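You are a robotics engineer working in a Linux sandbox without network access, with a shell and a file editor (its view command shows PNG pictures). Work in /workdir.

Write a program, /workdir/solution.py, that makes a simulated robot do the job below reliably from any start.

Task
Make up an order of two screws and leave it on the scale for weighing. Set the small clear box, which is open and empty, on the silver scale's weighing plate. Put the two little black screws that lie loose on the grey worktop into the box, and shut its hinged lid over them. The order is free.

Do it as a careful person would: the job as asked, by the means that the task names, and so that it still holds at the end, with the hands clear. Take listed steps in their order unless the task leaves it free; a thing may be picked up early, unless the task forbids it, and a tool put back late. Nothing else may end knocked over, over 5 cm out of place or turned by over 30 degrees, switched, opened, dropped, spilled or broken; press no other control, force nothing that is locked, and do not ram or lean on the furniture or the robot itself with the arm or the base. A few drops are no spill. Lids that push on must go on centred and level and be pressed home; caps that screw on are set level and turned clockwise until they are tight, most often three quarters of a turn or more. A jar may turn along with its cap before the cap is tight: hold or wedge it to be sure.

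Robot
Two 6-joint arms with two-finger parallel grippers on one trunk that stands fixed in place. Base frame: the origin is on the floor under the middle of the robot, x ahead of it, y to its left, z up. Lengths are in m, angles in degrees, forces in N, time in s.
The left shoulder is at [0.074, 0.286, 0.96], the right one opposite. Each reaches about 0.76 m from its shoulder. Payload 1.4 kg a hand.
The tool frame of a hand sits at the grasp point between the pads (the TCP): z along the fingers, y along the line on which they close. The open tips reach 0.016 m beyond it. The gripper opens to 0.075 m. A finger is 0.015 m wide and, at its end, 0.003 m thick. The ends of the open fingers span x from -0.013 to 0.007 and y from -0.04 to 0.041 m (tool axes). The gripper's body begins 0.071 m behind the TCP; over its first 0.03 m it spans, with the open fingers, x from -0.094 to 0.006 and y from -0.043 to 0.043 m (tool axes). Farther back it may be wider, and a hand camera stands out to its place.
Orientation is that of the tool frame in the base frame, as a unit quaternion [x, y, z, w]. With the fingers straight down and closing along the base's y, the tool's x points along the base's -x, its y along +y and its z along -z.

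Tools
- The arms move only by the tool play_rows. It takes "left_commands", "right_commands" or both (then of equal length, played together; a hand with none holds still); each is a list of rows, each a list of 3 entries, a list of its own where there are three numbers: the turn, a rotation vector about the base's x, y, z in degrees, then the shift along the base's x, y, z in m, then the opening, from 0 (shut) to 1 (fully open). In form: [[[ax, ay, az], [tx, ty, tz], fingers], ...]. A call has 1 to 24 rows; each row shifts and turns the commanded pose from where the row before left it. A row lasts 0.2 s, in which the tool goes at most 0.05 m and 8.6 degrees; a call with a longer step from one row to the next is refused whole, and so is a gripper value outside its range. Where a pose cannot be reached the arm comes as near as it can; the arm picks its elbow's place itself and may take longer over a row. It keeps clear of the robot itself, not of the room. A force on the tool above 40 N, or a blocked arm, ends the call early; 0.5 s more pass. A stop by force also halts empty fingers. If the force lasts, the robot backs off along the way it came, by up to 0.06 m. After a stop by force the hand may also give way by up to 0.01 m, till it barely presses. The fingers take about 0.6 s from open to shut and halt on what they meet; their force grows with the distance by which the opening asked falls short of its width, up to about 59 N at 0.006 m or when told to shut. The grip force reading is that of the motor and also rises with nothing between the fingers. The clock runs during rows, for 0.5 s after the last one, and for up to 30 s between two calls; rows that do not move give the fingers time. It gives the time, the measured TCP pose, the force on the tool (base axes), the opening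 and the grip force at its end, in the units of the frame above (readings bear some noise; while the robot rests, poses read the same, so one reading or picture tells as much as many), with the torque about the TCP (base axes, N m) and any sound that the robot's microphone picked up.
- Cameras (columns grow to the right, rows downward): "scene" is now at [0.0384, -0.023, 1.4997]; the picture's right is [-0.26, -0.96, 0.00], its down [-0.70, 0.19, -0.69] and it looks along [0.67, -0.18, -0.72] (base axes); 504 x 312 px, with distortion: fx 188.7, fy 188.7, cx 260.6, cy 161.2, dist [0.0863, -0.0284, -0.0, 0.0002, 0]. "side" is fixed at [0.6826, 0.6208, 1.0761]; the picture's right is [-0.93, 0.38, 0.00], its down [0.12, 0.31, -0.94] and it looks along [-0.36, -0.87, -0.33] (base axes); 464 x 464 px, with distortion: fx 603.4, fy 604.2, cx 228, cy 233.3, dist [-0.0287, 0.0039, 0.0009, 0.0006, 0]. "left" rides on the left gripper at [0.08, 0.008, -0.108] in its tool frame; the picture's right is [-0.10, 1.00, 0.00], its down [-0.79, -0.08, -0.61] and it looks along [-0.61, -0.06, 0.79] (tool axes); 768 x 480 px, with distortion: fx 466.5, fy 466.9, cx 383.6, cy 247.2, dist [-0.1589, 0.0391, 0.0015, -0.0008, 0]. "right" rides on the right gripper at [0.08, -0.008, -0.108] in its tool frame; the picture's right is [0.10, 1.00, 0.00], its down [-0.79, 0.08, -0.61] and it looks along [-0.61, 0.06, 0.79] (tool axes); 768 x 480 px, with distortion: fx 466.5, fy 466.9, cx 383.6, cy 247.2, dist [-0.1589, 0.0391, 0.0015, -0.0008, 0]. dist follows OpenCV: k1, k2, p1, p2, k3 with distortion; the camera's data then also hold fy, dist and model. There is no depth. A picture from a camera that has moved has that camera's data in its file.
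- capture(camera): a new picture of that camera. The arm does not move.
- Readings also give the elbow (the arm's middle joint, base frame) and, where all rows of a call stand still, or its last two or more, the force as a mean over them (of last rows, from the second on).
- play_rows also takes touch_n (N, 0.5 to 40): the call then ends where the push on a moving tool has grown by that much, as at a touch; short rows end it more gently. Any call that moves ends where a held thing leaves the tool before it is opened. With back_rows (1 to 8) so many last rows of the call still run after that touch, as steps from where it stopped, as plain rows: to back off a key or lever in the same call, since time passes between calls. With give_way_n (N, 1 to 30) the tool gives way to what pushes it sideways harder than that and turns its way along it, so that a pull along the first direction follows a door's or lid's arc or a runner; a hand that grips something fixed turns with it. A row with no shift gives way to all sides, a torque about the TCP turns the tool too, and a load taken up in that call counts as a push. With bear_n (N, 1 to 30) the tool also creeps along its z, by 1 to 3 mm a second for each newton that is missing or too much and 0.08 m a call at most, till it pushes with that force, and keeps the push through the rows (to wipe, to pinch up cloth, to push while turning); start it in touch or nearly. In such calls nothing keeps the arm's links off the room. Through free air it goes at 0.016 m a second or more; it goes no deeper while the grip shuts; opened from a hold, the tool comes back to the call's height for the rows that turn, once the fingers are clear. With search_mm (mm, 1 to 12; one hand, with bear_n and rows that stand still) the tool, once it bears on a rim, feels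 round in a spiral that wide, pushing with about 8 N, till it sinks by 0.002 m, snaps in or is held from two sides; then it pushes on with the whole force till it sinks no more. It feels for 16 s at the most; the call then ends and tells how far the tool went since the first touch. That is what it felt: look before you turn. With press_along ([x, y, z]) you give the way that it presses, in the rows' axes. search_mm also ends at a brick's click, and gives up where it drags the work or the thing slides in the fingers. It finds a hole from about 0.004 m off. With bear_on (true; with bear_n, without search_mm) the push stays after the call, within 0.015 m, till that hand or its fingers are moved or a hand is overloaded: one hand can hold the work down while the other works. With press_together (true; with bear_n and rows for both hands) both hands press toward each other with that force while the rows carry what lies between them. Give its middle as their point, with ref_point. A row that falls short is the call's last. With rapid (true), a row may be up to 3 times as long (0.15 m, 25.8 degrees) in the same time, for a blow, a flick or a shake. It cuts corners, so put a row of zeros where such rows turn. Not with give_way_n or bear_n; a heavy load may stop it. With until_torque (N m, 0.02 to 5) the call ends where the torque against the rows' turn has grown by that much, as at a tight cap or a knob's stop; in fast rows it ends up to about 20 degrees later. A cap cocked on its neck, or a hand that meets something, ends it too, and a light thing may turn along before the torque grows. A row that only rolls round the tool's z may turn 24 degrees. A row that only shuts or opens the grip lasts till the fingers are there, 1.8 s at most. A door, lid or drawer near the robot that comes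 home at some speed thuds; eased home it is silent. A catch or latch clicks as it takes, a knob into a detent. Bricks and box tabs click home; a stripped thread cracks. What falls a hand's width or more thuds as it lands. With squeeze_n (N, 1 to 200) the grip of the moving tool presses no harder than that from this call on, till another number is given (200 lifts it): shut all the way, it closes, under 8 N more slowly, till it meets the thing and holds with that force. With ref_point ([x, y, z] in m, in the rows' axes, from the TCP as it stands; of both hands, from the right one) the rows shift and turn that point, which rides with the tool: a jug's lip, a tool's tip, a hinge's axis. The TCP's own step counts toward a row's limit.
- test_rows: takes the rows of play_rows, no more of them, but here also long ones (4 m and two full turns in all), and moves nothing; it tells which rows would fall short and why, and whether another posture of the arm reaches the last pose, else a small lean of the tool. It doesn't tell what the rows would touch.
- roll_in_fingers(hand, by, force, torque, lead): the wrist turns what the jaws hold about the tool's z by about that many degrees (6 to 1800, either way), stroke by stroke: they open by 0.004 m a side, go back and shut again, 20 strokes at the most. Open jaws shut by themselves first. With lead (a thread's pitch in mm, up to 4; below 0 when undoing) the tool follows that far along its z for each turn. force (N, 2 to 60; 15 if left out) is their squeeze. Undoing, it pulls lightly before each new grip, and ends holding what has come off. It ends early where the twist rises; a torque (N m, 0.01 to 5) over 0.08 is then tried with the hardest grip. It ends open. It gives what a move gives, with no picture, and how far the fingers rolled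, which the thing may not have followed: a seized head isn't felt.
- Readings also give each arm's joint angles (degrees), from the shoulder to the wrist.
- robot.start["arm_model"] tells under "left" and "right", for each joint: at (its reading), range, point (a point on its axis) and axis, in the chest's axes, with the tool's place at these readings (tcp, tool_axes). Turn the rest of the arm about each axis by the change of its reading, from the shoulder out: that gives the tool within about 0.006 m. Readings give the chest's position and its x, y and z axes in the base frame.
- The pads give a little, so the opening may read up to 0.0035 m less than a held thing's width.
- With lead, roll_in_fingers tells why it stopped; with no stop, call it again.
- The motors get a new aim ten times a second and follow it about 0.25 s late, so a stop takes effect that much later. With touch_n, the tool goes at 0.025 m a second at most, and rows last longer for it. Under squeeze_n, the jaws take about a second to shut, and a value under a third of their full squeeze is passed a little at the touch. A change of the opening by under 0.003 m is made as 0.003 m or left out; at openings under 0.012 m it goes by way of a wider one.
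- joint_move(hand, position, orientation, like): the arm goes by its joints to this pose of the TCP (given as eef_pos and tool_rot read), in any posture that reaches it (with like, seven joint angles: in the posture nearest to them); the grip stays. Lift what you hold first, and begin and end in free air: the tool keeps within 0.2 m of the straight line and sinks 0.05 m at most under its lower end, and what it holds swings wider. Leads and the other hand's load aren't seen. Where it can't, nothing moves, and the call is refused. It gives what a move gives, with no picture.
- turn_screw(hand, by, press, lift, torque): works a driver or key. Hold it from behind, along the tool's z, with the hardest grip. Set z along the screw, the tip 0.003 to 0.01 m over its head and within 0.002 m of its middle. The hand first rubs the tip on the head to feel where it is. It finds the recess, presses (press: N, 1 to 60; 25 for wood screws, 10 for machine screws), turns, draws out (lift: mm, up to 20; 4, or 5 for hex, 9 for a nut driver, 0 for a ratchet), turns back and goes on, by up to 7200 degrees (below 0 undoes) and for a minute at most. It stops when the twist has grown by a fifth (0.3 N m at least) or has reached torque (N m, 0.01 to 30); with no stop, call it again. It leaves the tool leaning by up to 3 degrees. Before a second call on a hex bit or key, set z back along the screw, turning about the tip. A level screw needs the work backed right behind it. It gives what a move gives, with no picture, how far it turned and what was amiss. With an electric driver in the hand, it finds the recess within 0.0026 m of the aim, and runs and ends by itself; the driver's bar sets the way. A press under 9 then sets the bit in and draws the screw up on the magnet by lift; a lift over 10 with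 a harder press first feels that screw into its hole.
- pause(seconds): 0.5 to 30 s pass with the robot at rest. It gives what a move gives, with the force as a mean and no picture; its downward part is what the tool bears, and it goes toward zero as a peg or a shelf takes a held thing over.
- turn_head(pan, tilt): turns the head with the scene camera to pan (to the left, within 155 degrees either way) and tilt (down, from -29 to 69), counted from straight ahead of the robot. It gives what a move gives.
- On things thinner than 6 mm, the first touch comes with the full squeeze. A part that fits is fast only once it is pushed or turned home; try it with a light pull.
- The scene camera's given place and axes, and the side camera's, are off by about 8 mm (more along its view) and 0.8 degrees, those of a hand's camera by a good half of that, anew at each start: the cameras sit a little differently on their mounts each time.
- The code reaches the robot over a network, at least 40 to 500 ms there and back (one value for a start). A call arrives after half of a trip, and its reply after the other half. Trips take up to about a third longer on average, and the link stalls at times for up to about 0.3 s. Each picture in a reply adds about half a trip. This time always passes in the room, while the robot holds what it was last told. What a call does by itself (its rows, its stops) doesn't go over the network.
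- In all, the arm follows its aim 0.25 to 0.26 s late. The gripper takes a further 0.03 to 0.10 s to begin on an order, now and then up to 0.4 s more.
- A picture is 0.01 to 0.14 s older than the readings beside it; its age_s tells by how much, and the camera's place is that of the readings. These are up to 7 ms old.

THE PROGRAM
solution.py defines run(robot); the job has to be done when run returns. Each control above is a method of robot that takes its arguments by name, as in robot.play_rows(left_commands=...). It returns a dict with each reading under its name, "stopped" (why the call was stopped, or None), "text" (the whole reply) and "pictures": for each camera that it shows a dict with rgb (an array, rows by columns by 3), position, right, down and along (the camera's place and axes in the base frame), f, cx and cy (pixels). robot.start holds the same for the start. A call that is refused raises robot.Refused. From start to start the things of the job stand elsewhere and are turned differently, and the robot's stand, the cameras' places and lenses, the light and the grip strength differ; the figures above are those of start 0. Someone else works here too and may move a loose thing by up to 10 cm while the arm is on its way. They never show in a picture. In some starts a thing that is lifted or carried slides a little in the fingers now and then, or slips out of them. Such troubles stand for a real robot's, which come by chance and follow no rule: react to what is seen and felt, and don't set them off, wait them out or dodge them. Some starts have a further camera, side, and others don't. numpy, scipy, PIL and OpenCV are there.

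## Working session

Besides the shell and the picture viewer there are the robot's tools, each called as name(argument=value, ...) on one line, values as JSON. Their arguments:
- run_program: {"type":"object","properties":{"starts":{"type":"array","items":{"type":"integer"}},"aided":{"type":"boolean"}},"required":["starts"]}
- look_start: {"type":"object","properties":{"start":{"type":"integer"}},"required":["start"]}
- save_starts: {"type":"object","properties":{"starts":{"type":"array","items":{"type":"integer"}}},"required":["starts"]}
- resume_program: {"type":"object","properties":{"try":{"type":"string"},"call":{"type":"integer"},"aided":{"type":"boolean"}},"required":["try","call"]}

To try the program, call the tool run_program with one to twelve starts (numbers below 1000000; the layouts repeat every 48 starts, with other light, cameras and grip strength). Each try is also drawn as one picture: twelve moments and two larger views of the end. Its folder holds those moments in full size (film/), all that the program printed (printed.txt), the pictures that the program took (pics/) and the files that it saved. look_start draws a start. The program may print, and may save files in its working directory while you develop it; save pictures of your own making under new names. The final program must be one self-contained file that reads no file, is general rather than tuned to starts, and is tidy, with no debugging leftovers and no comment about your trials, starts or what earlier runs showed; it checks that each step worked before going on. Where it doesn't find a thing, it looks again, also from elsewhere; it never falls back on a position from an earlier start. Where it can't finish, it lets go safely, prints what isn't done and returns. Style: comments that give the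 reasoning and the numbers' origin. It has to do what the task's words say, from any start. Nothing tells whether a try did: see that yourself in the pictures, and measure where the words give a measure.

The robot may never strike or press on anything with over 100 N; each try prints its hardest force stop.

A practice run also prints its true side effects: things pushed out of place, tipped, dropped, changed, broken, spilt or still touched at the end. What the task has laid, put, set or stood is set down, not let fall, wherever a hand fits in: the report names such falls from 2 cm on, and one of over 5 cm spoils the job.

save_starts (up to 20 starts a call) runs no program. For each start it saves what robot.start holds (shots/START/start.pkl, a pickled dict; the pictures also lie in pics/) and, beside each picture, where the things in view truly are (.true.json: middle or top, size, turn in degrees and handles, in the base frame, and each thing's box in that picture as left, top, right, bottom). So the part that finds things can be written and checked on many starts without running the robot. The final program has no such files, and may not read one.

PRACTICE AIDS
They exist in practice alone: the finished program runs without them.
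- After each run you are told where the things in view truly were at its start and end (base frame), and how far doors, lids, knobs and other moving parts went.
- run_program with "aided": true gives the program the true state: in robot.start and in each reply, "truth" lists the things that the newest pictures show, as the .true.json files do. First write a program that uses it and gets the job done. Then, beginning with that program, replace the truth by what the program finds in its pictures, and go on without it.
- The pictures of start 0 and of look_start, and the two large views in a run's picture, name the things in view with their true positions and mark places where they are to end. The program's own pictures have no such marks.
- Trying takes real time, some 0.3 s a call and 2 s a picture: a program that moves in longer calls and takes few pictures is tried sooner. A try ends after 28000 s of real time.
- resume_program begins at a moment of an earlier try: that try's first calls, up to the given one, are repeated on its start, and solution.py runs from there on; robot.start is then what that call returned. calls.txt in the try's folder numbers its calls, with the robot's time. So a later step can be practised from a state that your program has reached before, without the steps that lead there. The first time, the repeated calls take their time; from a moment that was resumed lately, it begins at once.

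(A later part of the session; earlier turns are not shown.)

View /tmp/m1.png

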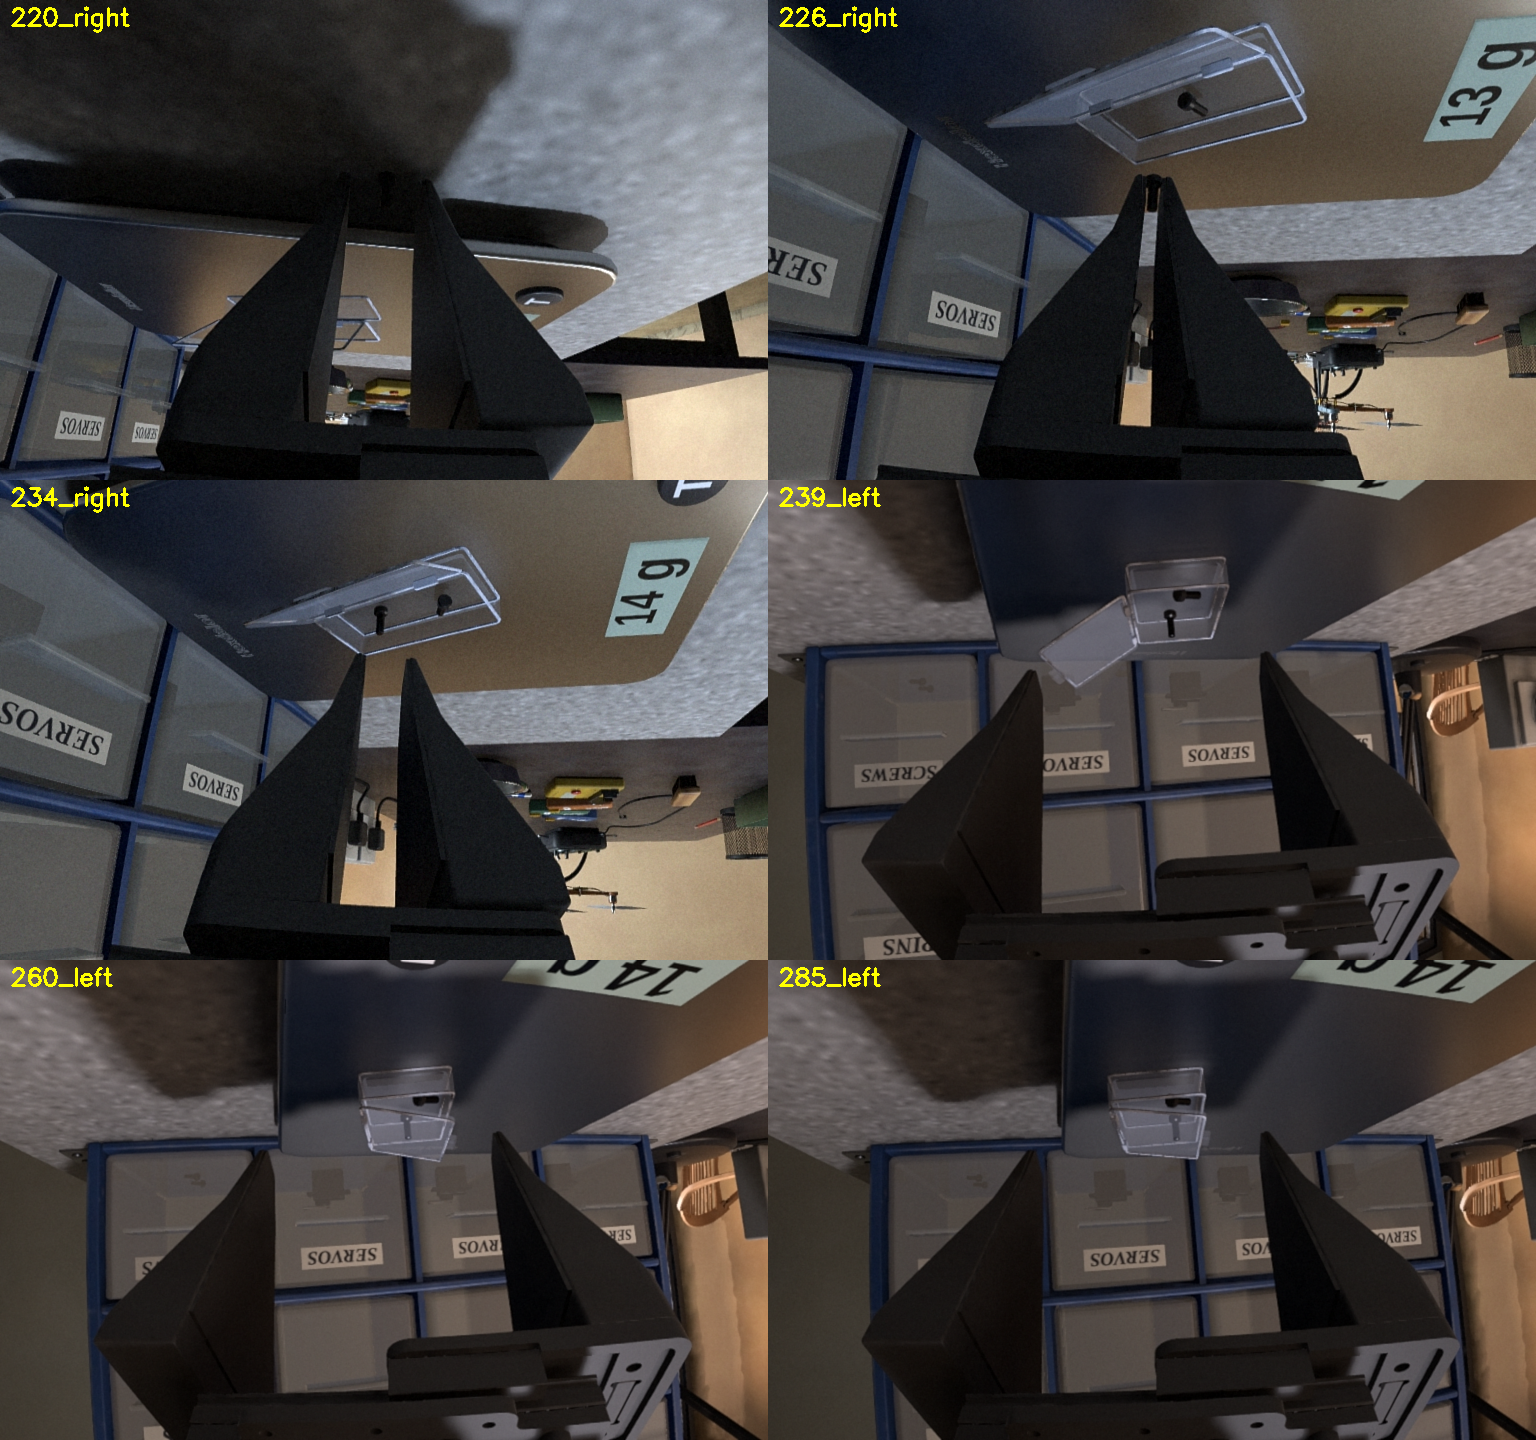

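```bash
cd /workdir && cat src/c_find.py
```

```text
# ---- Finding the things ----

# The scale's own x axis points away from its display and tare button, which lie at the near end of its flat top.
PLATE = TOP + 0.018
SCALE_HALF, SCALE_CORNER = np.array([0.110, 0.085]), 0.02
PAN_MIDDLE, PAN_HALF = np.array([0.018, 0.0, 0.0]), np.array([0.070, 0.070])
DISPLAY_MIDDLE, DISPLAY_HALF = np.array([-0.086, 0.0]), np.array([0.0125, 0.0305])
BUTTON_MIDDLE, BUTTON_RADIUS = np.array([-0.086, -0.055]), 0.0085
# The box's own x axis runs along its hinge, which is on the side of +y. It is measured to the middle of its walls.
BOX_HALF, BOX_HEIGHT, BOX_FLOOR = np.array([0.0305, 0.0165]), 0.011, 0.003
HINGE = np.array([0.0, 0.017, 0.012])
LID_WIDTH, LID_OPEN = 0.034, 150.0
LID_LAID_BACK = 110  # beyond this angle the lid is out of the way of fingers that reach into the box
# An M3 x 8 with a cap head. Lying on its head's rim and its end, it has its middle 2.5 mm over the ground.
SCREW_LENGTH, SCREW_HEAD, SCREW_AXIS = 0.011, 0.0053, 0.0025
# Corners of the part of the worktop in which the arms can work.
WORK_LOW, WORK_HIGH = np.array([0.28, -0.34]), np.array([0.76, 0.36])


class Place:
    """Where a thing stands: the point under its middle, its turn about the vertical, and how well it was seen."""

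    def __init__(self, x, y, z, yaw, score=0.0):
        self.point, self.yaw, self.score = np.array([x, y, z]), wrap(yaw), score
        self.axes = turn([0, 0, yaw])

    def to_world(self, points):
        return np.asarray(points) @ self.axes.T + self.point

    def to_local(self, points):
        return (np.asarray(points) - self.point) @ self.axes

    def near(self, other, distance, angle=180.0):
        return norm(self.point - other.point) < distance and abs(wrap(self.yaw - other.yaw)) <= angle


def along_lines(corners, spacing, closed=True):
    """Points along a polygon's sides, each with the side's direction (rows of six)."""
    corners = np.array(corners, float)
    rows = []
    for a, b in zip(corners, np.roll(corners, -1, 0) if closed else corners[1:]):
        count = max(1, round(norm(b - a) / spacing))
        rows += [np.r_[a + (b - a) * (k + 0.5) / count, (b - a) / norm(b - a)] for k in range(count)]
    return np.array(rows)


def rectangle(half, z, middle=(0, 0)):
    return [(middle[0] + i * half[0], middle[1] + j * half[1], z) for i, j in ((1, 1), (-1, 1), (-1, -1), (1, -1))]


def scale_outline(spacing):
    """The top's rim, and the display and button, which tell the front from the back and so count double."""
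    corners = np.array([ahead(90 * k + angle) for k in range(4) for angle in (0, 30, 60, 90)]) * SCALE_CORNER
    rim = np.repeat(rectangle(SCALE_HALF - SCALE_CORNER, 0), 4, axis=0) + corners
    button = [np.r_[BUTTON_MIDDLE, 0] + BUTTON_RADIUS * ahead(angle) for angle in range(0, 360, 45)]
    return np.r_[along_lines(rim, spacing * 2), along_lines(rectangle(DISPLAY_HALF, 0, DISPLAY_MIDDLE), spacing),
                 along_lines(button, spacing)]


def lid_point(angle, out, along=0.0):
    """A point of the lid, so far out from the hinge, in the box's own axes."""
    return HINGE + [along, -out * np.cos(np.radians(angle)), out * np.sin(np.radians(angle))]


def tray_outline(spacing):
    """The walls' top and, since it shows more faintly, with fewer points their foot."""
    return np.r_[along_lines(rectangle(BOX_HALF, BOX_HEIGHT - 0.0005), spacing),
                 along_lines(rectangle(BOX_HALF, 0.0008), spacing * 1.5)]


def lid_outline(angle, spacing):
    corners = [lid_point(angle, out, side * BOX_HALF[0])
               for out, side in ((0.001, 1), (LID_WIDTH, 1), (LID_WIDTH, -1), (0.001, -1))]
    return along_lines(corners, spacing, closed=False)


def box_outline(angle, spacing):
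    return np.r_[tray_outline(spacing), lid_outline(angle, spacing)]


def edge_field(view, distance):
    """Edges as complex numbers: angle twice the edge's direction, strength up to 1 (half at 2.5 % a pixel)."""
    smooth = blur(view.grey, np.clip(0.0008 * view.focal / distance, 1.0, 2.5))
    slope = cv2.Sobel(smooth, -1, 1, 0) / 8 + 1j * cv2.Sobel(smooth, -1, 0, 1) / 8
    return -slope ** 2 / (np.abs(slope) ** 2 + 0.025 ** 2) * view.free


def ridge_field(view, distance):
    """The same for the clear box, whose edges show as bluish lines 1 mm wide or, in flat light, as faint steps."""
    sigma = np.clip(0.0005 * view.focal / distance, 1.1, 2.2)
    colours = np.log(view.rgb.astype(np.float32) + 10)
    smooth = blur(colours[..., 2] - 0.5 * colours[..., 0], sigma)
    xx, yy, xy = (cv2.Sobel(smooth, -1, *order) * sigma ** 2 / 4 for order in ((2, 0), (0, 2), (1, 1)))
    bend = (xx - yy) + 2j * xy
    slope = (cv2.Sobel(smooth, -1, 1, 0) + 1j * cv2.Sobel(smooth, -1, 0, 1)) * sigma / 8
    field = bend * np.clip(-(xx + yy) / (np.abs(bend) + 1e-6), 0, 1) - 0.25 * slope ** 2 / (np.abs(slope) + 1e-6)
    return field / (np.abs(field) + 1e-6) * np.tanh(np.abs(field) / 0.012) * view.free


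def agreement(values, step):
    """How well field values agree (-1 to 1) with lines whose direction in the picture is that complex step."""
    return ((values[..., 0] + 1j * values[..., 1]) * np.conj(step) / (step + 1e-9)).real


class Evidence:
    """How well lines in space agree with the edges or ridges of some pictures."""

    def __init__(self, views, field_of, near):
        self.views = views
        fields = [field_of(v, norm(v.place - near)) for v in views]
        self.fields = [np.dstack([f.real, f.imag, v.free]).astype(np.float32) for f, v in zip(fields, views)]

    def at(self, outline, place):
        """The summed agreement of each piece of an outline, and the number of pictures that show it."""
        points, directions = place.to_world(outline[:, :3]), outline[:, 3:] @ place.axes.T
        total, shown = 0, 0
        for view, field in zip(self.views, self.fields):
            pixels = view.project(points)
            step = view.project(points + 0.001 * directions) - pixels
            values = np.stack([sample(field[..., k], pixels) for k in range(3)], -1)
            total = total + agreement(values, step[..., 0] + 1j * step[..., 1])
            shown = shown + values[..., 2]
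        return total, shown

    def score(self, outline, place):
        """About the mean agreement. A piece that is in view but doesn't show counts against; a hidden one doesn't."""
        total, shown = self.at(outline, place)
        return np.mean((total - 0.1 * shown) / np.maximum(shown, 1) ** 0.7) / max(shown.max(), 1) ** 0.3

    def refine(self, outline, place):
        z = place.point[2]
        best, score = climb(lambda p: self.score(outline, Place(p[0], p[1], z, p[2])),
                            [*place.point[:2], place.yaw], [0.001, 0.001, 1.5])
        return Place(best[0], best[1], z, best[2], score)

    def search(self, outline, low, high, z, yaws, cell, keep=5):
        """The likeliest places of an outline whose middle lies between two corners of the floor plan.

        Each height (in steps of 2 mm) and direction (in steps of 15 degrees) of a piece gets one map of agreement
        over the floor plan. Trying a turn at all places then only takes adding up shifted maps.
        """
        border = int(np.linalg.norm(outline[:, :2], axis=1).max() / cell) + 2
        xs, ys = (np.arange(a - border * cell, b + border * cell, cell) for a, b in zip(low, high))
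        plan = np.dstack([*np.meshgrid(xs, ys), np.zeros((len(ys), len(xs)))]).astype(np.float32)
        fields = [blur(f, 0.8) for f in self.fields]

        @lru_cache(maxsize=None)
        def layer(height):
            points, looks = plan + np.float32([0, 0, z + height * 0.002]), []
            for view, field in zip(self.views, fields):
                pixels = view.project(points)
                steps = [(view.project(points + 0.002 * axis) - pixels).view(np.complex64)[..., 0]
                         for axis in np.eye(3, dtype=np.float32)]
                looks.append((cv2.remap(field, pixels, None, cv2.INTER_LINEAR), steps))
            return looks

        @lru_cache(maxsize=None)
        def piece_map(height, heading, rise):
            direction = turn([0, 0, heading * 15]) @ turn([0, -rise * 15, 0])[:, 0]
            summed, shown = 0, 0
            for values, steps in layer(height):
                summed = summed + agreement(values, sum(float(d) * s for d, s in zip(direction, steps)))
                shown = shown + values[..., 2]
            return summed / np.maximum(shown, 1) ** 0.7

        rows, columns = len(ys) - 2 * border, len(xs) - 2 * border
        found = []
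        for yaw in yaws:
            axes, total = turn([0, 0, yaw]), np.zeros((rows, columns), np.float32)
            for point, along in zip(outline[:, :3] @ axes.T, outline[:, 3:] @ axes.T):
                upward = round(np.degrees(np.arcsin(along[2])) / 15)
                around = round(np.degrees(np.arctan2(along[1], along[0])) / 15) % (24 if upward else 12)
                j, i = np.round(point[:2] / cell).astype(int) + border
                total += piece_map(round(point[2] / 0.002), around, upward)[i:i + rows, j:j + columns]
            _, peak, _, (j, i) = cv2.minMaxLoc(total)
            found.append(Place(xs[j + border], ys[i + border], z, yaw, peak))
        distinct = []
        for place in sorted(found, key=lambda p: -p.score):
            if not any(place.near(other, 4 * cell, 10) for other in distinct):
                distinct.append(place)
        return distinct[:keep]


def find_scale(views):
    """The scale's likeliest place. Steps of 3 degrees and 2 mm keep its rim within about an edge's width."""
    evidence = Evidence(views, edge_field, np.r_[(WORK_LOW + WORK_HIGH) / 2, PLATE])
    guesses = evidence.search(scale_outline(0.008), WORK_LOW + 0.08, WORK_HIGH - 0.08, PLATE, range(0, 360, 3), 0.002)
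    return max((evidence.refine(scale_outline(0.004), g) for g in guesses), key=lambda p: p.score)


def scale_is_missing(view, scale):
    """Whether a picture that takes in a good part of the scale's place lacks its edges there."""
    evidence, outline = Evidence([view], edge_field, scale.point), scale_outline(0.004)
    place = evidence.refine(outline, scale)
    total, shown = evidence.at(outline, place)
    return shown.mean() > 0.3 and (total.sum() < 0.3 * shown.sum() or not place.near(scale, 0.015))


def find_box(views, low, high, z, angle):
    """Places on the level z that may be the box with its lid at that angle, the likeliest first."""
    evidence = Evidence(views, ridge_field, np.r_[(low + high) / 2, z])
    guesses = evidence.search(box_outline(angle, 0.006), low, high, z, range(0, 360, 4), 0.0015)
    return sorted((evidence.refine(box_outline(angle, 0.003), g) for g in guesses), key=lambda p: -p.score)


def refind_box(view, box, reach, angles):
    """The box within that reach and 24 degrees of its last place, and which of these lid angles fits best."""
    evidence = Evidence([view], ridge_field, box.point)
    outline = box_outline(angles[0], 0.005) if len(angles) == 1 else tray_outline(0.004)
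    low, high = box.point[:2] - reach, box.point[:2] + reach
    fits = []
    for guess in evidence.search(outline, low, high, box.point[2], box.yaw + np.arange(-24, 25, 3), 0.001, 3):
        tray = evidence.refine(outline, guess)
        angle = angles[np.argmax([evidence.score(lid_outline(a, 0.003), tray) for a in angles])]
        fits.append((evidence.refine(box_outline(angle, 0.003), tray), angle))
    return max(fits, key=lambda fit: fit[0].score)


def scale_distance(scale, points):
    """How far points lie outside the scale's rounded footprint (negative inside)."""
    beyond = np.abs(scale.to_local(points)[..., :2]) - (SCALE_HALF - SCALE_CORNER)
    return np.linalg.norm(np.maximum(beyond, 0), axis=-1) + np.minimum(beyond.max(-1), 0) - SCALE_CORNER


def hidden_by_scale(view, scale, points, margin):
    """Whether worktop points lie under the scale or, as this view looks, behind it."""
    return np.minimum(scale_distance(scale, points), scale_distance(scale, view.crossing(points, PLATE))) < margin


def cabinet_feet(view, scale):
    """In every fourth row of the floor plan, the nearest point that is clearly bluer than the worktop."""
    pixels = view.project(GRID_POINTS)
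    colours = blur(np.log(view.rgb.astype(np.float32) + 6), 1.0)
    blueness = cv2.remap(colours[..., 2] - colours[..., 0], pixels, None, cv2.INTER_LINEAR)
    # The scale's top is left out, as it mirrors the cabinet.
    shown = cv2.remap(view.free, pixels, None, cv2.INTER_NEAREST) > 0
    shown &= ~hidden_by_scale(view, scale, GRID_POINTS, 0.004)
    # Speckle close to the scale is surely worktop. Shadows have another tint, so its bluer part sets the standard.
    worktop = blueness[shown & view.worktop & (scale_distance(scale, GRID_POINTS) < 0.04)]
    if len(worktop) < 1000:
        return []
    blue = shown & (blueness > np.percentile(worktop, 80) + 0.3)
    # The box's edges are bluish too, but thinner than 5 mm.
    blue = cv2.morphologyEx(blue.astype(np.uint8), cv2.MORPH_OPEN, np.ones((5, 5), np.uint8)) > 0
    rows = np.flatnonzero(blue.any(1))[::4]
    return [GRID_POINTS[i, j] for i, j in zip(rows, blue[rows].argmax(1))]


def find_cabinet(views, scale):
    """The foot of the blue parts cabinet's front, its x axis pointing into the cabinet; None if it isn't seen."""
    feet = np.array([foot for view in views if view.matches >= WELL_PLACED for foot in cabinet_feet(view, scale)])
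    if len(feet) < 15:
        return None
    # The front is the line behind the scale with the most points within 5 mm behind it and the fewest before it.
    fronts = []
    for yaw in np.arange(-60, 60.1, 0.5):
        nearest = scale.point @ ahead(yaw) + SCALE_HALF.min()
        depths = np.sort([nearest] + [depth for depth in feet @ ahead(yaw) if depth > nearest])
        support = np.searchsorted(depths, depths + 0.005) - np.arange(len(depths)) * 1.5
        fronts.append(Place(*ahead(yaw)[:2] * depths[support.argmax()], TOP, yaw, support.max()))
    best = max(fronts, key=lambda front: front.score)
    if best.score < 12:
        return None
    local = best.to_local(feet)
    (depth, slope), _ = climb(lambda p: np.exp(-((local[:, 0] - p[0] - p[1] * local[:, 1]) / 0.002) ** 2).sum(),
                              [0.002, 0], [0.001, 0.005])
    return Place(*best.to_world([depth, 0, 0]), best.yaw - np.degrees(slope), best.score)


def darkness(view):
    """How much darker each pixel is than its surroundings, from 0 to 1; a glint counts as the dark beside it."""
    bright = blur(view.rgb.astype(np.float32).mean(2), 0.8)
    dulled = cv2.morphologyEx(bright, cv2.MORPH_OPEN, disc(3))
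    around = cv2.morphologyEx(dulled, cv2.MORPH_CLOSE, disc(11))  # just wider than a screw's head at the fingertips
    glints = cv2.dilate((bright > np.maximum(1.2 * around, 2 * dulled)).astype(np.uint8), disc(2))
    return np.clip(1 - (np.where(glints, dulled, bright) + 2) / (around + 2), 0, 1)


def dark_at(view, point):
    """Whether something dark lies within 6 px (about 2 mm from close by) of this point."""
    return cv2.getRectSubPix(darkness(view) * view.free, (13, 13), tuple(view.project(point))).max() > 0.5


class Screw(Place):
    """A screw that lies with its head toward -x, or one that has fallen and stands on its head."""

    def __init__(self, x, y, z, yaw, score=0.0, upright=False):
        super().__init__(x, y, z, yaw, score)
        self.upright = upright

    def shape(self, view, origin, size, fine=3):
        """Its silhouette in a window of the picture: head and shank, which the head tilts by 1 in 10."""
        ring = np.radians(np.arange(0, 360, 30))
        shape = np.zeros((size * fine, size * fine), np.uint8)
        for ends, radius in (((-0.0055, -0.0025), 0.00275), ((-0.0025, 0.0055), 0.0015)):
            x, y, z = np.array([(end, radius * np.cos(a), radius * np.sin(a)) for end in ends for a in ring]).T
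            points = np.c_[z, y, x + SCREW_LENGTH / 2] if self.upright else np.c_[x, y, z + SCREW_AXIS - 0.1 * x]
            pixels = (view.project(self.to_world(points)) - origin + 0.5) * fine - 0.5
            cv2.fillConvexPoly(shape, cv2.convexHull(np.round(pixels).astype(np.int32)), 255)
        return blur(cv2.resize(shape, (size, size), interpolation=cv2.INTER_AREA).astype(np.float32) / 255, 1.0)


def fit_screw(view, dark, pixel, z):
    """The screw that best explains a dark spot, in a window of 18 mm; its score is the likeness, up to 1."""
    half = int(0.009 * view.focal / norm(view.back_project([pixel], z)[0] - view.place)) + 3
    slack = half // 2 + 1
    origin = np.round(pixel) - half
    window = cv2.getRectSubPix(dark, (2 * (half + slack) + 1,) * 2, tuple((origin + half).astype(float)))

    def fit(yaw, upright=False):
        height = z + (SCREW_LENGTH / 2 if upright else SCREW_AXIS)
        guess = Screw(*view.back_project([pixel], height)[0, :2], z, yaw, upright=upright)
        likeness = cv2.matchTemplate(window, guess.shape(view, origin, 2 * half + 1), cv2.TM_CCOEFF_NORMED)
        _, score, _, shift = cv2.minMaxLoc(likeness)
        return Screw(*view.back_project([pixel + np.array(shift) - slack], height)[0, :2], z, yaw, score, upright)

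    rough = max(map(fit, range(0, 360, 20)), key=lambda screw: screw.score)
    lying = max([rough] + [fit(rough.yaw + by) for by in (-10, -5, 5, 10)], key=lambda screw: screw.score)
    # A standing screw looks much like one that lies along the line of sight, and is far rarer.
    standing = fit(0, upright=True)
    return standing if standing.score > lying.score + 0.03 else lying


def spot_screws(view, z, allowed):
    """Screws lying by themselves on the level z, at points that pass the test given; the likeliest first."""
    dark = darkness(view)
    count, labels, stats, middles = cv2.connectedComponentsWithStats((dark > 0.4).astype(np.uint8))
    points = view.back_project(middles, z + SCREW_AXIS)
    # A finger or the worktop's edge (over 60 px long) close to a screw must not spoil its likeness.
    large = np.r_[False, stats[1:, 2:4].max(1) > 60]
    dark[cv2.dilate(large[labels].astype(np.uint8), disc(2)) > 0] = 0
    found = []
    for k in np.flatnonzero(allowed(points[1:])) + 1 if count > 1 else ():
        # A screw covers 24 mm2 end on and 40 mm2 from the side; glints take from that, and its shadow adds to it.
        _, _, width, height, area = stats[k]
        pixel_size = norm(points[k] - view.place) / view.focal
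        if not (8e-6 < area * pixel_size ** 2 < 9e-5 and max(width, height) * pixel_size < 0.018):
            continue
        spot = (labels == k).astype(np.uint8)
        ring = (cv2.dilate(spot, disc(6)) > cv2.dilate(spot, disc(2))) & (view.free > 0)
        if view.free[spot > 0].mean() < 0.7 or not ring.any():
            continue
        # The corner of a shadow is no darker than the rest of it; a screw is darker than all around it.
        contrast = np.percentile(view.grey[ring], 15) - np.percentile(view.grey[spot > 0], 25)
        if contrast > 0.2:
            found.append(fit_screw(view, dark, middles[k], z))
    return sorted((screw for screw in found if screw.score > 0.7), key=lambda screw: -screw.score)
```

```bash
cd /workdir && python3 - <<'E'
import cv2, numpy as np
d='runs/059_start40701/pics/'
names=['055_right','058_right','061_right','065_right','074_right','103_right','121_left','128_left','134_left','155_left','157_left','162_right','166_left','170_right','176_right','182_right','189_right','196_right','214_right','220_right']
ims=[cv2.imread(d+n+'.png')[:300,184:584] for n in names]
ims=[(255*(im/255.)**0.6).astype(np.uint8) for im in ims]
for im,n in zip(ims,names): cv2.putText(im,n,(10,25),0,0.7,(0,255,255),2)
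cv2.imwrite('/tmp/m1.png',np.vstack([np.hstack(ims[i:i+4]) for i in range(0,20,4)]))
E
```

```text
(no output)
```

View /tmp/m1.png

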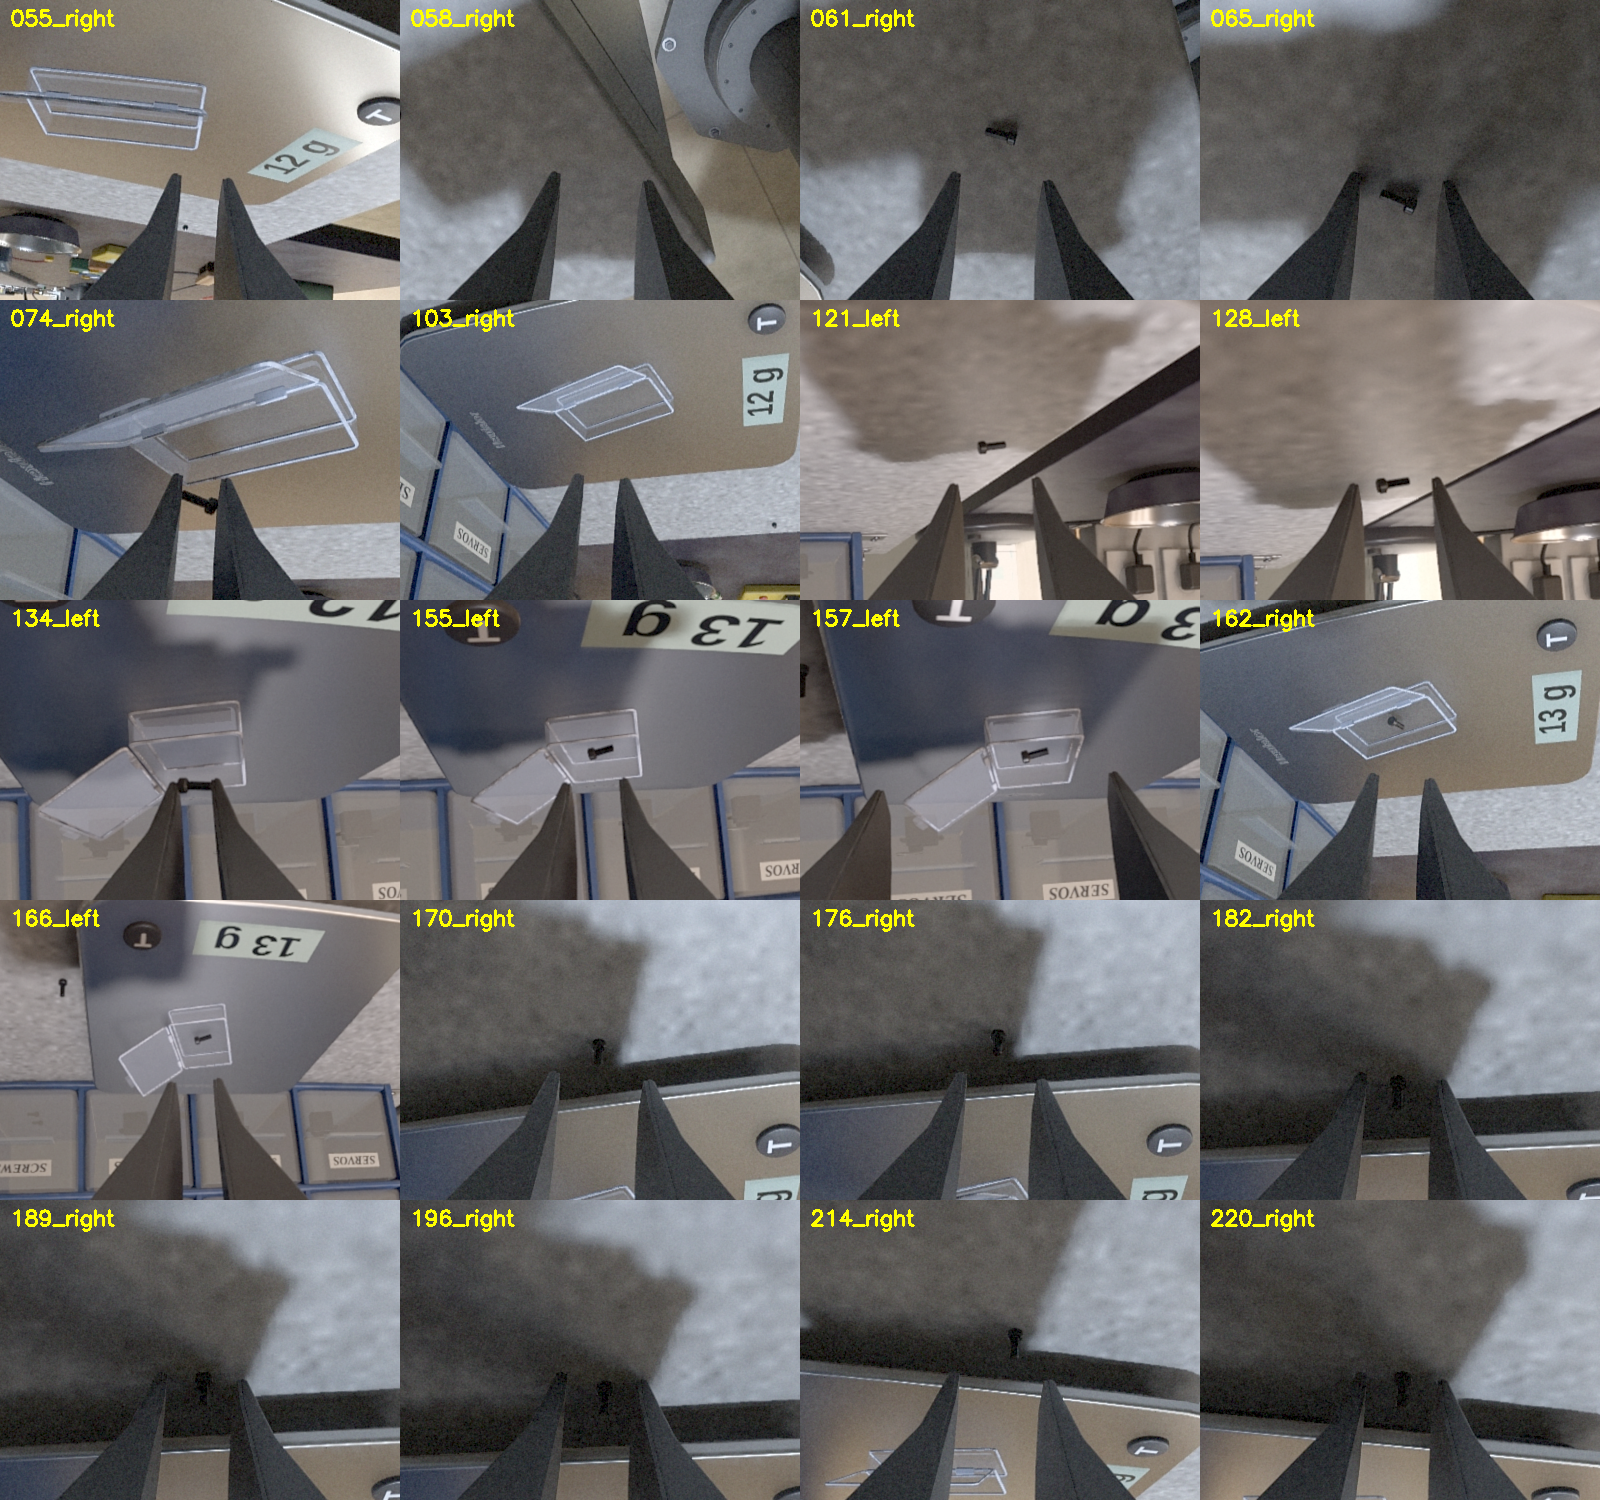

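```bash
cd /workdir && cat src/e_plan.py; cat exp/fresh.py; cat build.py
```

```text
# ---- Planning ----

# Each way of doing a step gets a cost. The costs only rank the ways: 1 is a mild drawback, a second carry of the box
# is worth 7, and 25 is what a pose costs that lacks about 6 mm of room (see Arm.strain), which rules it out.
SECOND_CARRY, TOO_COSTLY = 7, 25
# The cost of each lean. Leaning gains reach and keeps the hand's body off the cabinet, but it lowers the camera: at 45
# degrees that is only 10 mm over the fingertips' level.
LEANS = {20: 0, 28: 0.1, 12: 0.1, 34: 0.4, 40: 0.9, 45: 1.6}
SCREW_LEANS = (5, 12, 20, 28, 34, 40, 45)
# How far askew the pads may meet a screw, end to end (True) or across its head; they turn it straight as they shut.
SCREW_TURNS = [(askew, True) for askew in range(-20, 21, 5)] + [(askew, False) for askew in range(-40, 41, 10)]
# Fingertips inside the box stay 3 mm over its floor. That leaves 5 mm of wall to pinch, and sets a screw down softly.
IN_BOX = BOX_FLOOR + 0.003
# Places along the box at which the fingers, opened to let a screw go, stay clear of the end walls.
DROP_SPOTS = (-0.012, -0.006, 0, 0.006, 0.012)
# What the fingers hold of the box: one wall, or its whole length.
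WALL, LENGTH = 0.0018, 0.062
# To fold the lid the fingers close about a point half way between the front wall and the open lid's edge. By the time
# the lid stands upright they are 40 mm apart, and the front one has pushed the box along by 13 mm.
FOLD_MIDDLE, FOLD_SHIFT = np.array([0.0, 0.0155, 0.0]), np.array([0.0, 0.013, 0.0])
# Rolled this far, the other fingertip is 8.5 mm up at a gap of 17 mm: low enough to press the 12 mm high lid home.
FOLD_BANK = 30


class Plan(NamedTuple):
    cost: float
    arm: Arm = None
    pose: Pose = None
    goal: object = None


def cheapest(plans, strain, limit=TOO_COSTLY):
    """The plan whose own cost and strain add up least; strains are only worked out while they can matter."""
    best = Plan(TOO_COSTLY)
    for plan in sorted(plans, key=lambda p: p.cost):
        if plan.cost >= limit:
            break
        cost = plan.cost + strain(plan, limit - plan.cost)
        if cost < limit:
            best, limit = plan._replace(cost=cost), cost
    return best


def feasible(plan, what, trouble=Stuck):
    if plan.cost >= TOO_COSTLY:
        raise trouble(f"{what} is out of reach")
    return plan


def facing(arm, point, direction):
    """Of the two headings along a line, the one that points away from the shoulder."""
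    return arm.bearing(point) + wrap(direction - arm.bearing(point), 180)


def working_strain(arm, pose, *more):
    """The strain of working at a pose, and of the pose 35 mm back from which the hand looks at it."""
    return arm.strain(pose, pose.backed(0.035), *more)


def sideways(arm, pose):
    """A mild cost for a hand that is turned away from its arm's own plane."""
    return (wrap(pose.heading - arm.bearing(pose.tip)) / 90) ** 2


def carried(pose, box, stand):
    """The pose that is to the box at its new stand what this pose is to the box."""
    return pose._replace(tip=stand.to_world(box.to_local(pose.tip)), heading=pose.heading + wrap(stand.yaw - box.yaw))


def box_grips(arm, box):
    """The ways to hold the box: cost, where the fingertips go, heading, opening, and the width held.

    Best is the middle of the front wall, then an end wall; both need the lid open. The whole length leaves the fingers
    only 6 mm a side. A grip nearer to the hand gains reach, but costs, as the box then hangs off centre.
    """
    along, across = facing(arm, box.point, box.yaw), facing(arm, box.point, box.yaw + 90)
    if arm.room.lid > LID_LAID_BACK:
        for back in (0.003, 0.022):
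            yield 40 * back, box.to_world([0, -BOX_HALF[1], IN_BOX]) - back * ahead(along), along, 0.02, WALL
        for end in (-BOX_HALF[0], BOX_HALF[0]):
            yield 0.6, box.to_world([end, 0, IN_BOX]) - 0.003 * ahead(across), across, 0.02, WALL
    for back in (0.003, 0.011, 0.018) if ahead(across) @ box.axes[:, 1] < 0 else (0.003,):
        yield 0.6 + 80 * back, box.to_world([0, 0, 0.003]) - back * ahead(across), across, FULL_GAP, LENGTH


def plan_grips(arms, box):
    """All grips on the box that an arm can reach; the goal of each is the width held."""
    plans = []
    for arm in arms:
        for (own_cost, tip, heading, gap, width), (lean, cost) in product(box_grips(arm, box), LEANS.items()):
            pose = Pose(tip, heading, lean, gap=gap)
            plans.append(Plan(own_cost + cost + sideways(arm, pose) + working_strain(arm, pose), arm, pose, width))
    return [plan for plan in plans if plan.cost < TOO_COSTLY]


def plan_carry(grips, box, stand, limit=TOO_COSTLY):
    """The best of these grips for setting the box down; the lean stays, as the box is to stay level."""
    def strain(plan, _):
        down = carried(plan.pose, box, stand)
        return sideways(plan.arm, down) + working_strain(plan.arm, down)
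    return cheapest(grips, strain, limit)


def plan_drop(arm, box, gap=0.016, taken=(), spots=DROP_SPOTS):
    """Lower a screw onto the box's middle line, away from the spots that are taken; the goal is its spot."""
    plans = []
    for along, (lean, cost) in product(spots, LEANS.items()):
        point = box.to_world([along, 0, IN_BOX])
        heading = arm.bearing(point)
        # A finger that comes down on the first screw could flick it out, and two that touch can't be counted.
        crowding = sum(6 * max(1 - abs(along - other) / 0.024, 0) ** 2 for other in taken)
        # The fingers' ends reach 11 mm forward of their corner.
        plans.append(Plan(cost + crowding, arm, Pose(point - 0.005 * ahead(heading), heading, lean, gap=gap), along))
    return cheapest(plans, lambda plan, _: working_strain(arm, plan.pose))


def slid(box):
    """Where the box stands once the fingers have pushed its lid upright."""
    return Place(*box.to_world(FOLD_SHIFT), box.yaw)


def fold_pose(level, box, gap):
    """The hand rolled about the tip of the finger at the box's front wall, lifting the one behind the lid."""
    side = np.sign(level.tool[:, 1] @ box.axes[:, 1])
    pose = level._replace(bank=side * FOLD_BANK, gap=gap)
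    front = box.to_world([box.to_local(level.tip)[0], -BOX_HALF[1] - 0.001, 0])
    return pose._replace(tip=front + side * pose.tool[:, 1] * gap / 2)


def plan_fold(arms, box, limit=TOO_COSTLY):
    """Take the box's front wall and the open lid's edge, 65 mm apart, between the fingers."""
    middle = box.to_world(FOLD_MIDDLE)
    plans = []
    for arm, (lean, cost) in product(arms, LEANS.items()):
        heading = facing(arm, middle, box.yaw)
        pose = Pose(middle - 0.002 * ahead(heading), heading, lean)
        plans.append(Plan(cost + (wrap(heading - arm.bearing(middle)) / 50) ** 2, arm, pose))

    def strain(plan, _):
        folding = fold_pose(plan.pose, slid(box), 0.045)
        return working_strain(plan.arm, plan.pose, folding, folding.raised(0.03))
    return cheapest(plans, strain, limit)


def on_pan(scale, box, margin):
    """Whether the whole box stands on the weighing plate, by that margin."""
    corners = scale.to_local(box.to_world(rectangle(BOX_HALF, 0))) - PAN_MIDDLE
    return bool((np.abs(corners[:, :2]) < PAN_HALF - margin).all())


def crowds(box, plan):
    """Whether the open box is within 6 mm of the planned hand, or between its fingertips and its camera."""
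    arm, pose = plan.arm, plan.pose
    points, radii = arm.hull(pose, arm.joints_for(pose))
    sight = np.linspace(pose.tip, pose.tip + pose.tool @ (arm.calibration.given_place - TIP), 20)
    distances = box_distance(box, LID_OPEN, np.r_[points, sight])
    return (distances - np.r_[radii, np.zeros(len(sight))]).min() < 0.006


def plan_stand(arms, scale, box, make_way=None):
    """Where on the pan the box should stand (the goal): near the middle, and so that all later steps can be reached.

    The box may come to rest some 5 mm off its aim. So it keeps 8 mm from the pan's rim, and it is tried 5 mm farther
    from the arms that are to fill it, and 5 mm nearer to a planned hand for which it has to make way.
    """
    grips, stands = plan_grips(arms, box), []
    least = min([TOO_COSTLY] + [grip.cost for grip in grips])
    for x, y in product((0.028, 0.014, 0, -0.012, -0.022, -0.03), (-0.04, -0.028, -0.014, 0, 0.014, 0.028, 0.04)):
        point = scale.to_world(PAN_MIDDLE + [x, y, 0])
        filling = np.mean([min(plan_drop(arm, Place(*point, arm.bearing(point)), spots=[0.005]).cost, 20)
                           for arm in ([make_way.arm] if make_way else arms)])
        for stand in (Place(*point, yaw) for yaw in range(0, 360, 15)):
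            if on_pan(scale, stand, 0.008) and on_pan(scale, slid(stand), 0.008):
                off = norm((stand.point + slid(stand).point) / 2 - scale.to_world(PAN_MIDDLE))
                turning = abs(wrap(stand.yaw - box.yaw)) / 200
                stands.append(Plan(least + filling + (off / 0.022) ** 2 + turning, goal=stand))

    def strain(plan, limit):
        if make_way:
            toward = make_way.pose.tip - plan.goal.point
            if crowds(Place(*plan.goal.point + 0.005 * toward / norm(toward), plan.goal.yaw), make_way):
                return TOO_COSTLY
        folding = plan_fold(arms, plan.goal, limit).cost
        # Where no single grip can turn the box far enough for its lid, a second carry on the pan will.
        if box.point[2] == TOP:
            folding = min(folding, SECOND_CARRY)
        return folding + plan_carry(grips, box, plan.goal, limit + least - folding).cost - least
    return cheapest(stands, strain)


def screw_grip(screw, heading, lean, endwise):
    """The pose in which the pads meet the screw's two ends, or else its head, with 7 mm to spare a side."""
    # At the screw's height, the pads have their middle about this far ahead of the fingers' corner (see FINGER).
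    back = np.interp(lean, (5, 20, 34, 45), (0.0053, 0.0027, 0.0008, -0.0015))
    point = screw.to_world([0 if endwise else -0.004, 0, 0])
    return Pose(point - back * ahead(heading), heading, lean, gap=0.024 if endwise else 0.02)


def on_target(pose, grip):
    """Whether the pads would meet the screw; the more the hand leans, the narrower they are at the screw's height."""
    miss = (pose.tip - grip.tip) @ turn([0, 0, grip.heading])
    return bool((np.abs(miss) < [np.interp(grip.lean, (5, 28), (0.002, 0.0009)), 0.0025, 0.004]).all())


def plan_screw(arms, screw, misses, box=None, near=None):
    """How to take a screw, at a heading near the one given; the goal tells whether it is held end to end.

    Its flat ends can't roll out of the pads as its round head can, so the head is second best, until the ends have
    been missed a few times. The more level the fingers' ends are, the more of them meets the screw.
    """
    plans = []
    for arm, lean, (askew, endwise) in product(arms, SCREW_LEANS, SCREW_TURNS):
        base = arm.bearing(screw.point) if near is None else near
        heading = base + (askew if screw.upright else wrap(screw.yaw + askew + 90 * endwise - base, 180))
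        cost = (lean / 24) ** 2 + 3 * norm(screw.point - arm.shoulder)
        cost += (askew / 14) ** 2 * (1 + lean / 20) if endwise else (askew / 25) ** 2 + 7 - 3 * min(misses, 3)
        plans.append(Plan(cost, arm, screw_grip(screw, heading, lean, endwise), endwise))

    def strain(plan, _):
        return TOO_COSTLY if box and crowds(box, plan) else working_strain(plan.arm, plan.pose)
    return cheapest(plans, strain)
def main(tap):
    start=pickle.load(open('/workdir/runs/054_start889890/log.pkl','rb'))[0][2]
    tap.play_rows(left_commands=[[[0,0,0],[-0.02,0,0.02],1.0]]*5)
    for h in ('right','left'): r=tap.joint_move(hand=h,position=start[h+'_eef_pos'],orientation=start[h+'_tool_rot'])
    tap.start=start
    job=Job(tap)
    for a in job.arms: a.reply=r
    job.lifted=1; job.released=[0.0]; job.surveys=1
    try: job.work()
    except Stuck as e: print('stuck',e)
    for a in job.arms: job.park(a)
import sys,glob,re
# build.py [final] | [exp file] [resume_try call]
a=sys.argv[1:]
parts=[open(f).read() for f in sorted(glob.glob('/workdir/src/[a-y]_*.py'))]
if a and a[0]=='final':
    s=re.sub(r'^ *note\(.*\n','',''.join(parts),flags=re.M).replace('except Setback as setback:','except Setback:')
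    open(a[1] if len(a)>1 else '/workdir/solution.py','w').write(s); sys.exit()
exp=open(a.pop(0)).read() if a and a[0].endswith('.py') else 'main = run\n'
res=(a[0],int(a[1])) if a else None
open('/workdir/solution.py','w').write(''.join(parts)+'\n\n'+exp+f'\nRESUME={res!r}\n'+open('/workdir/src/z_tap.py').read())
```

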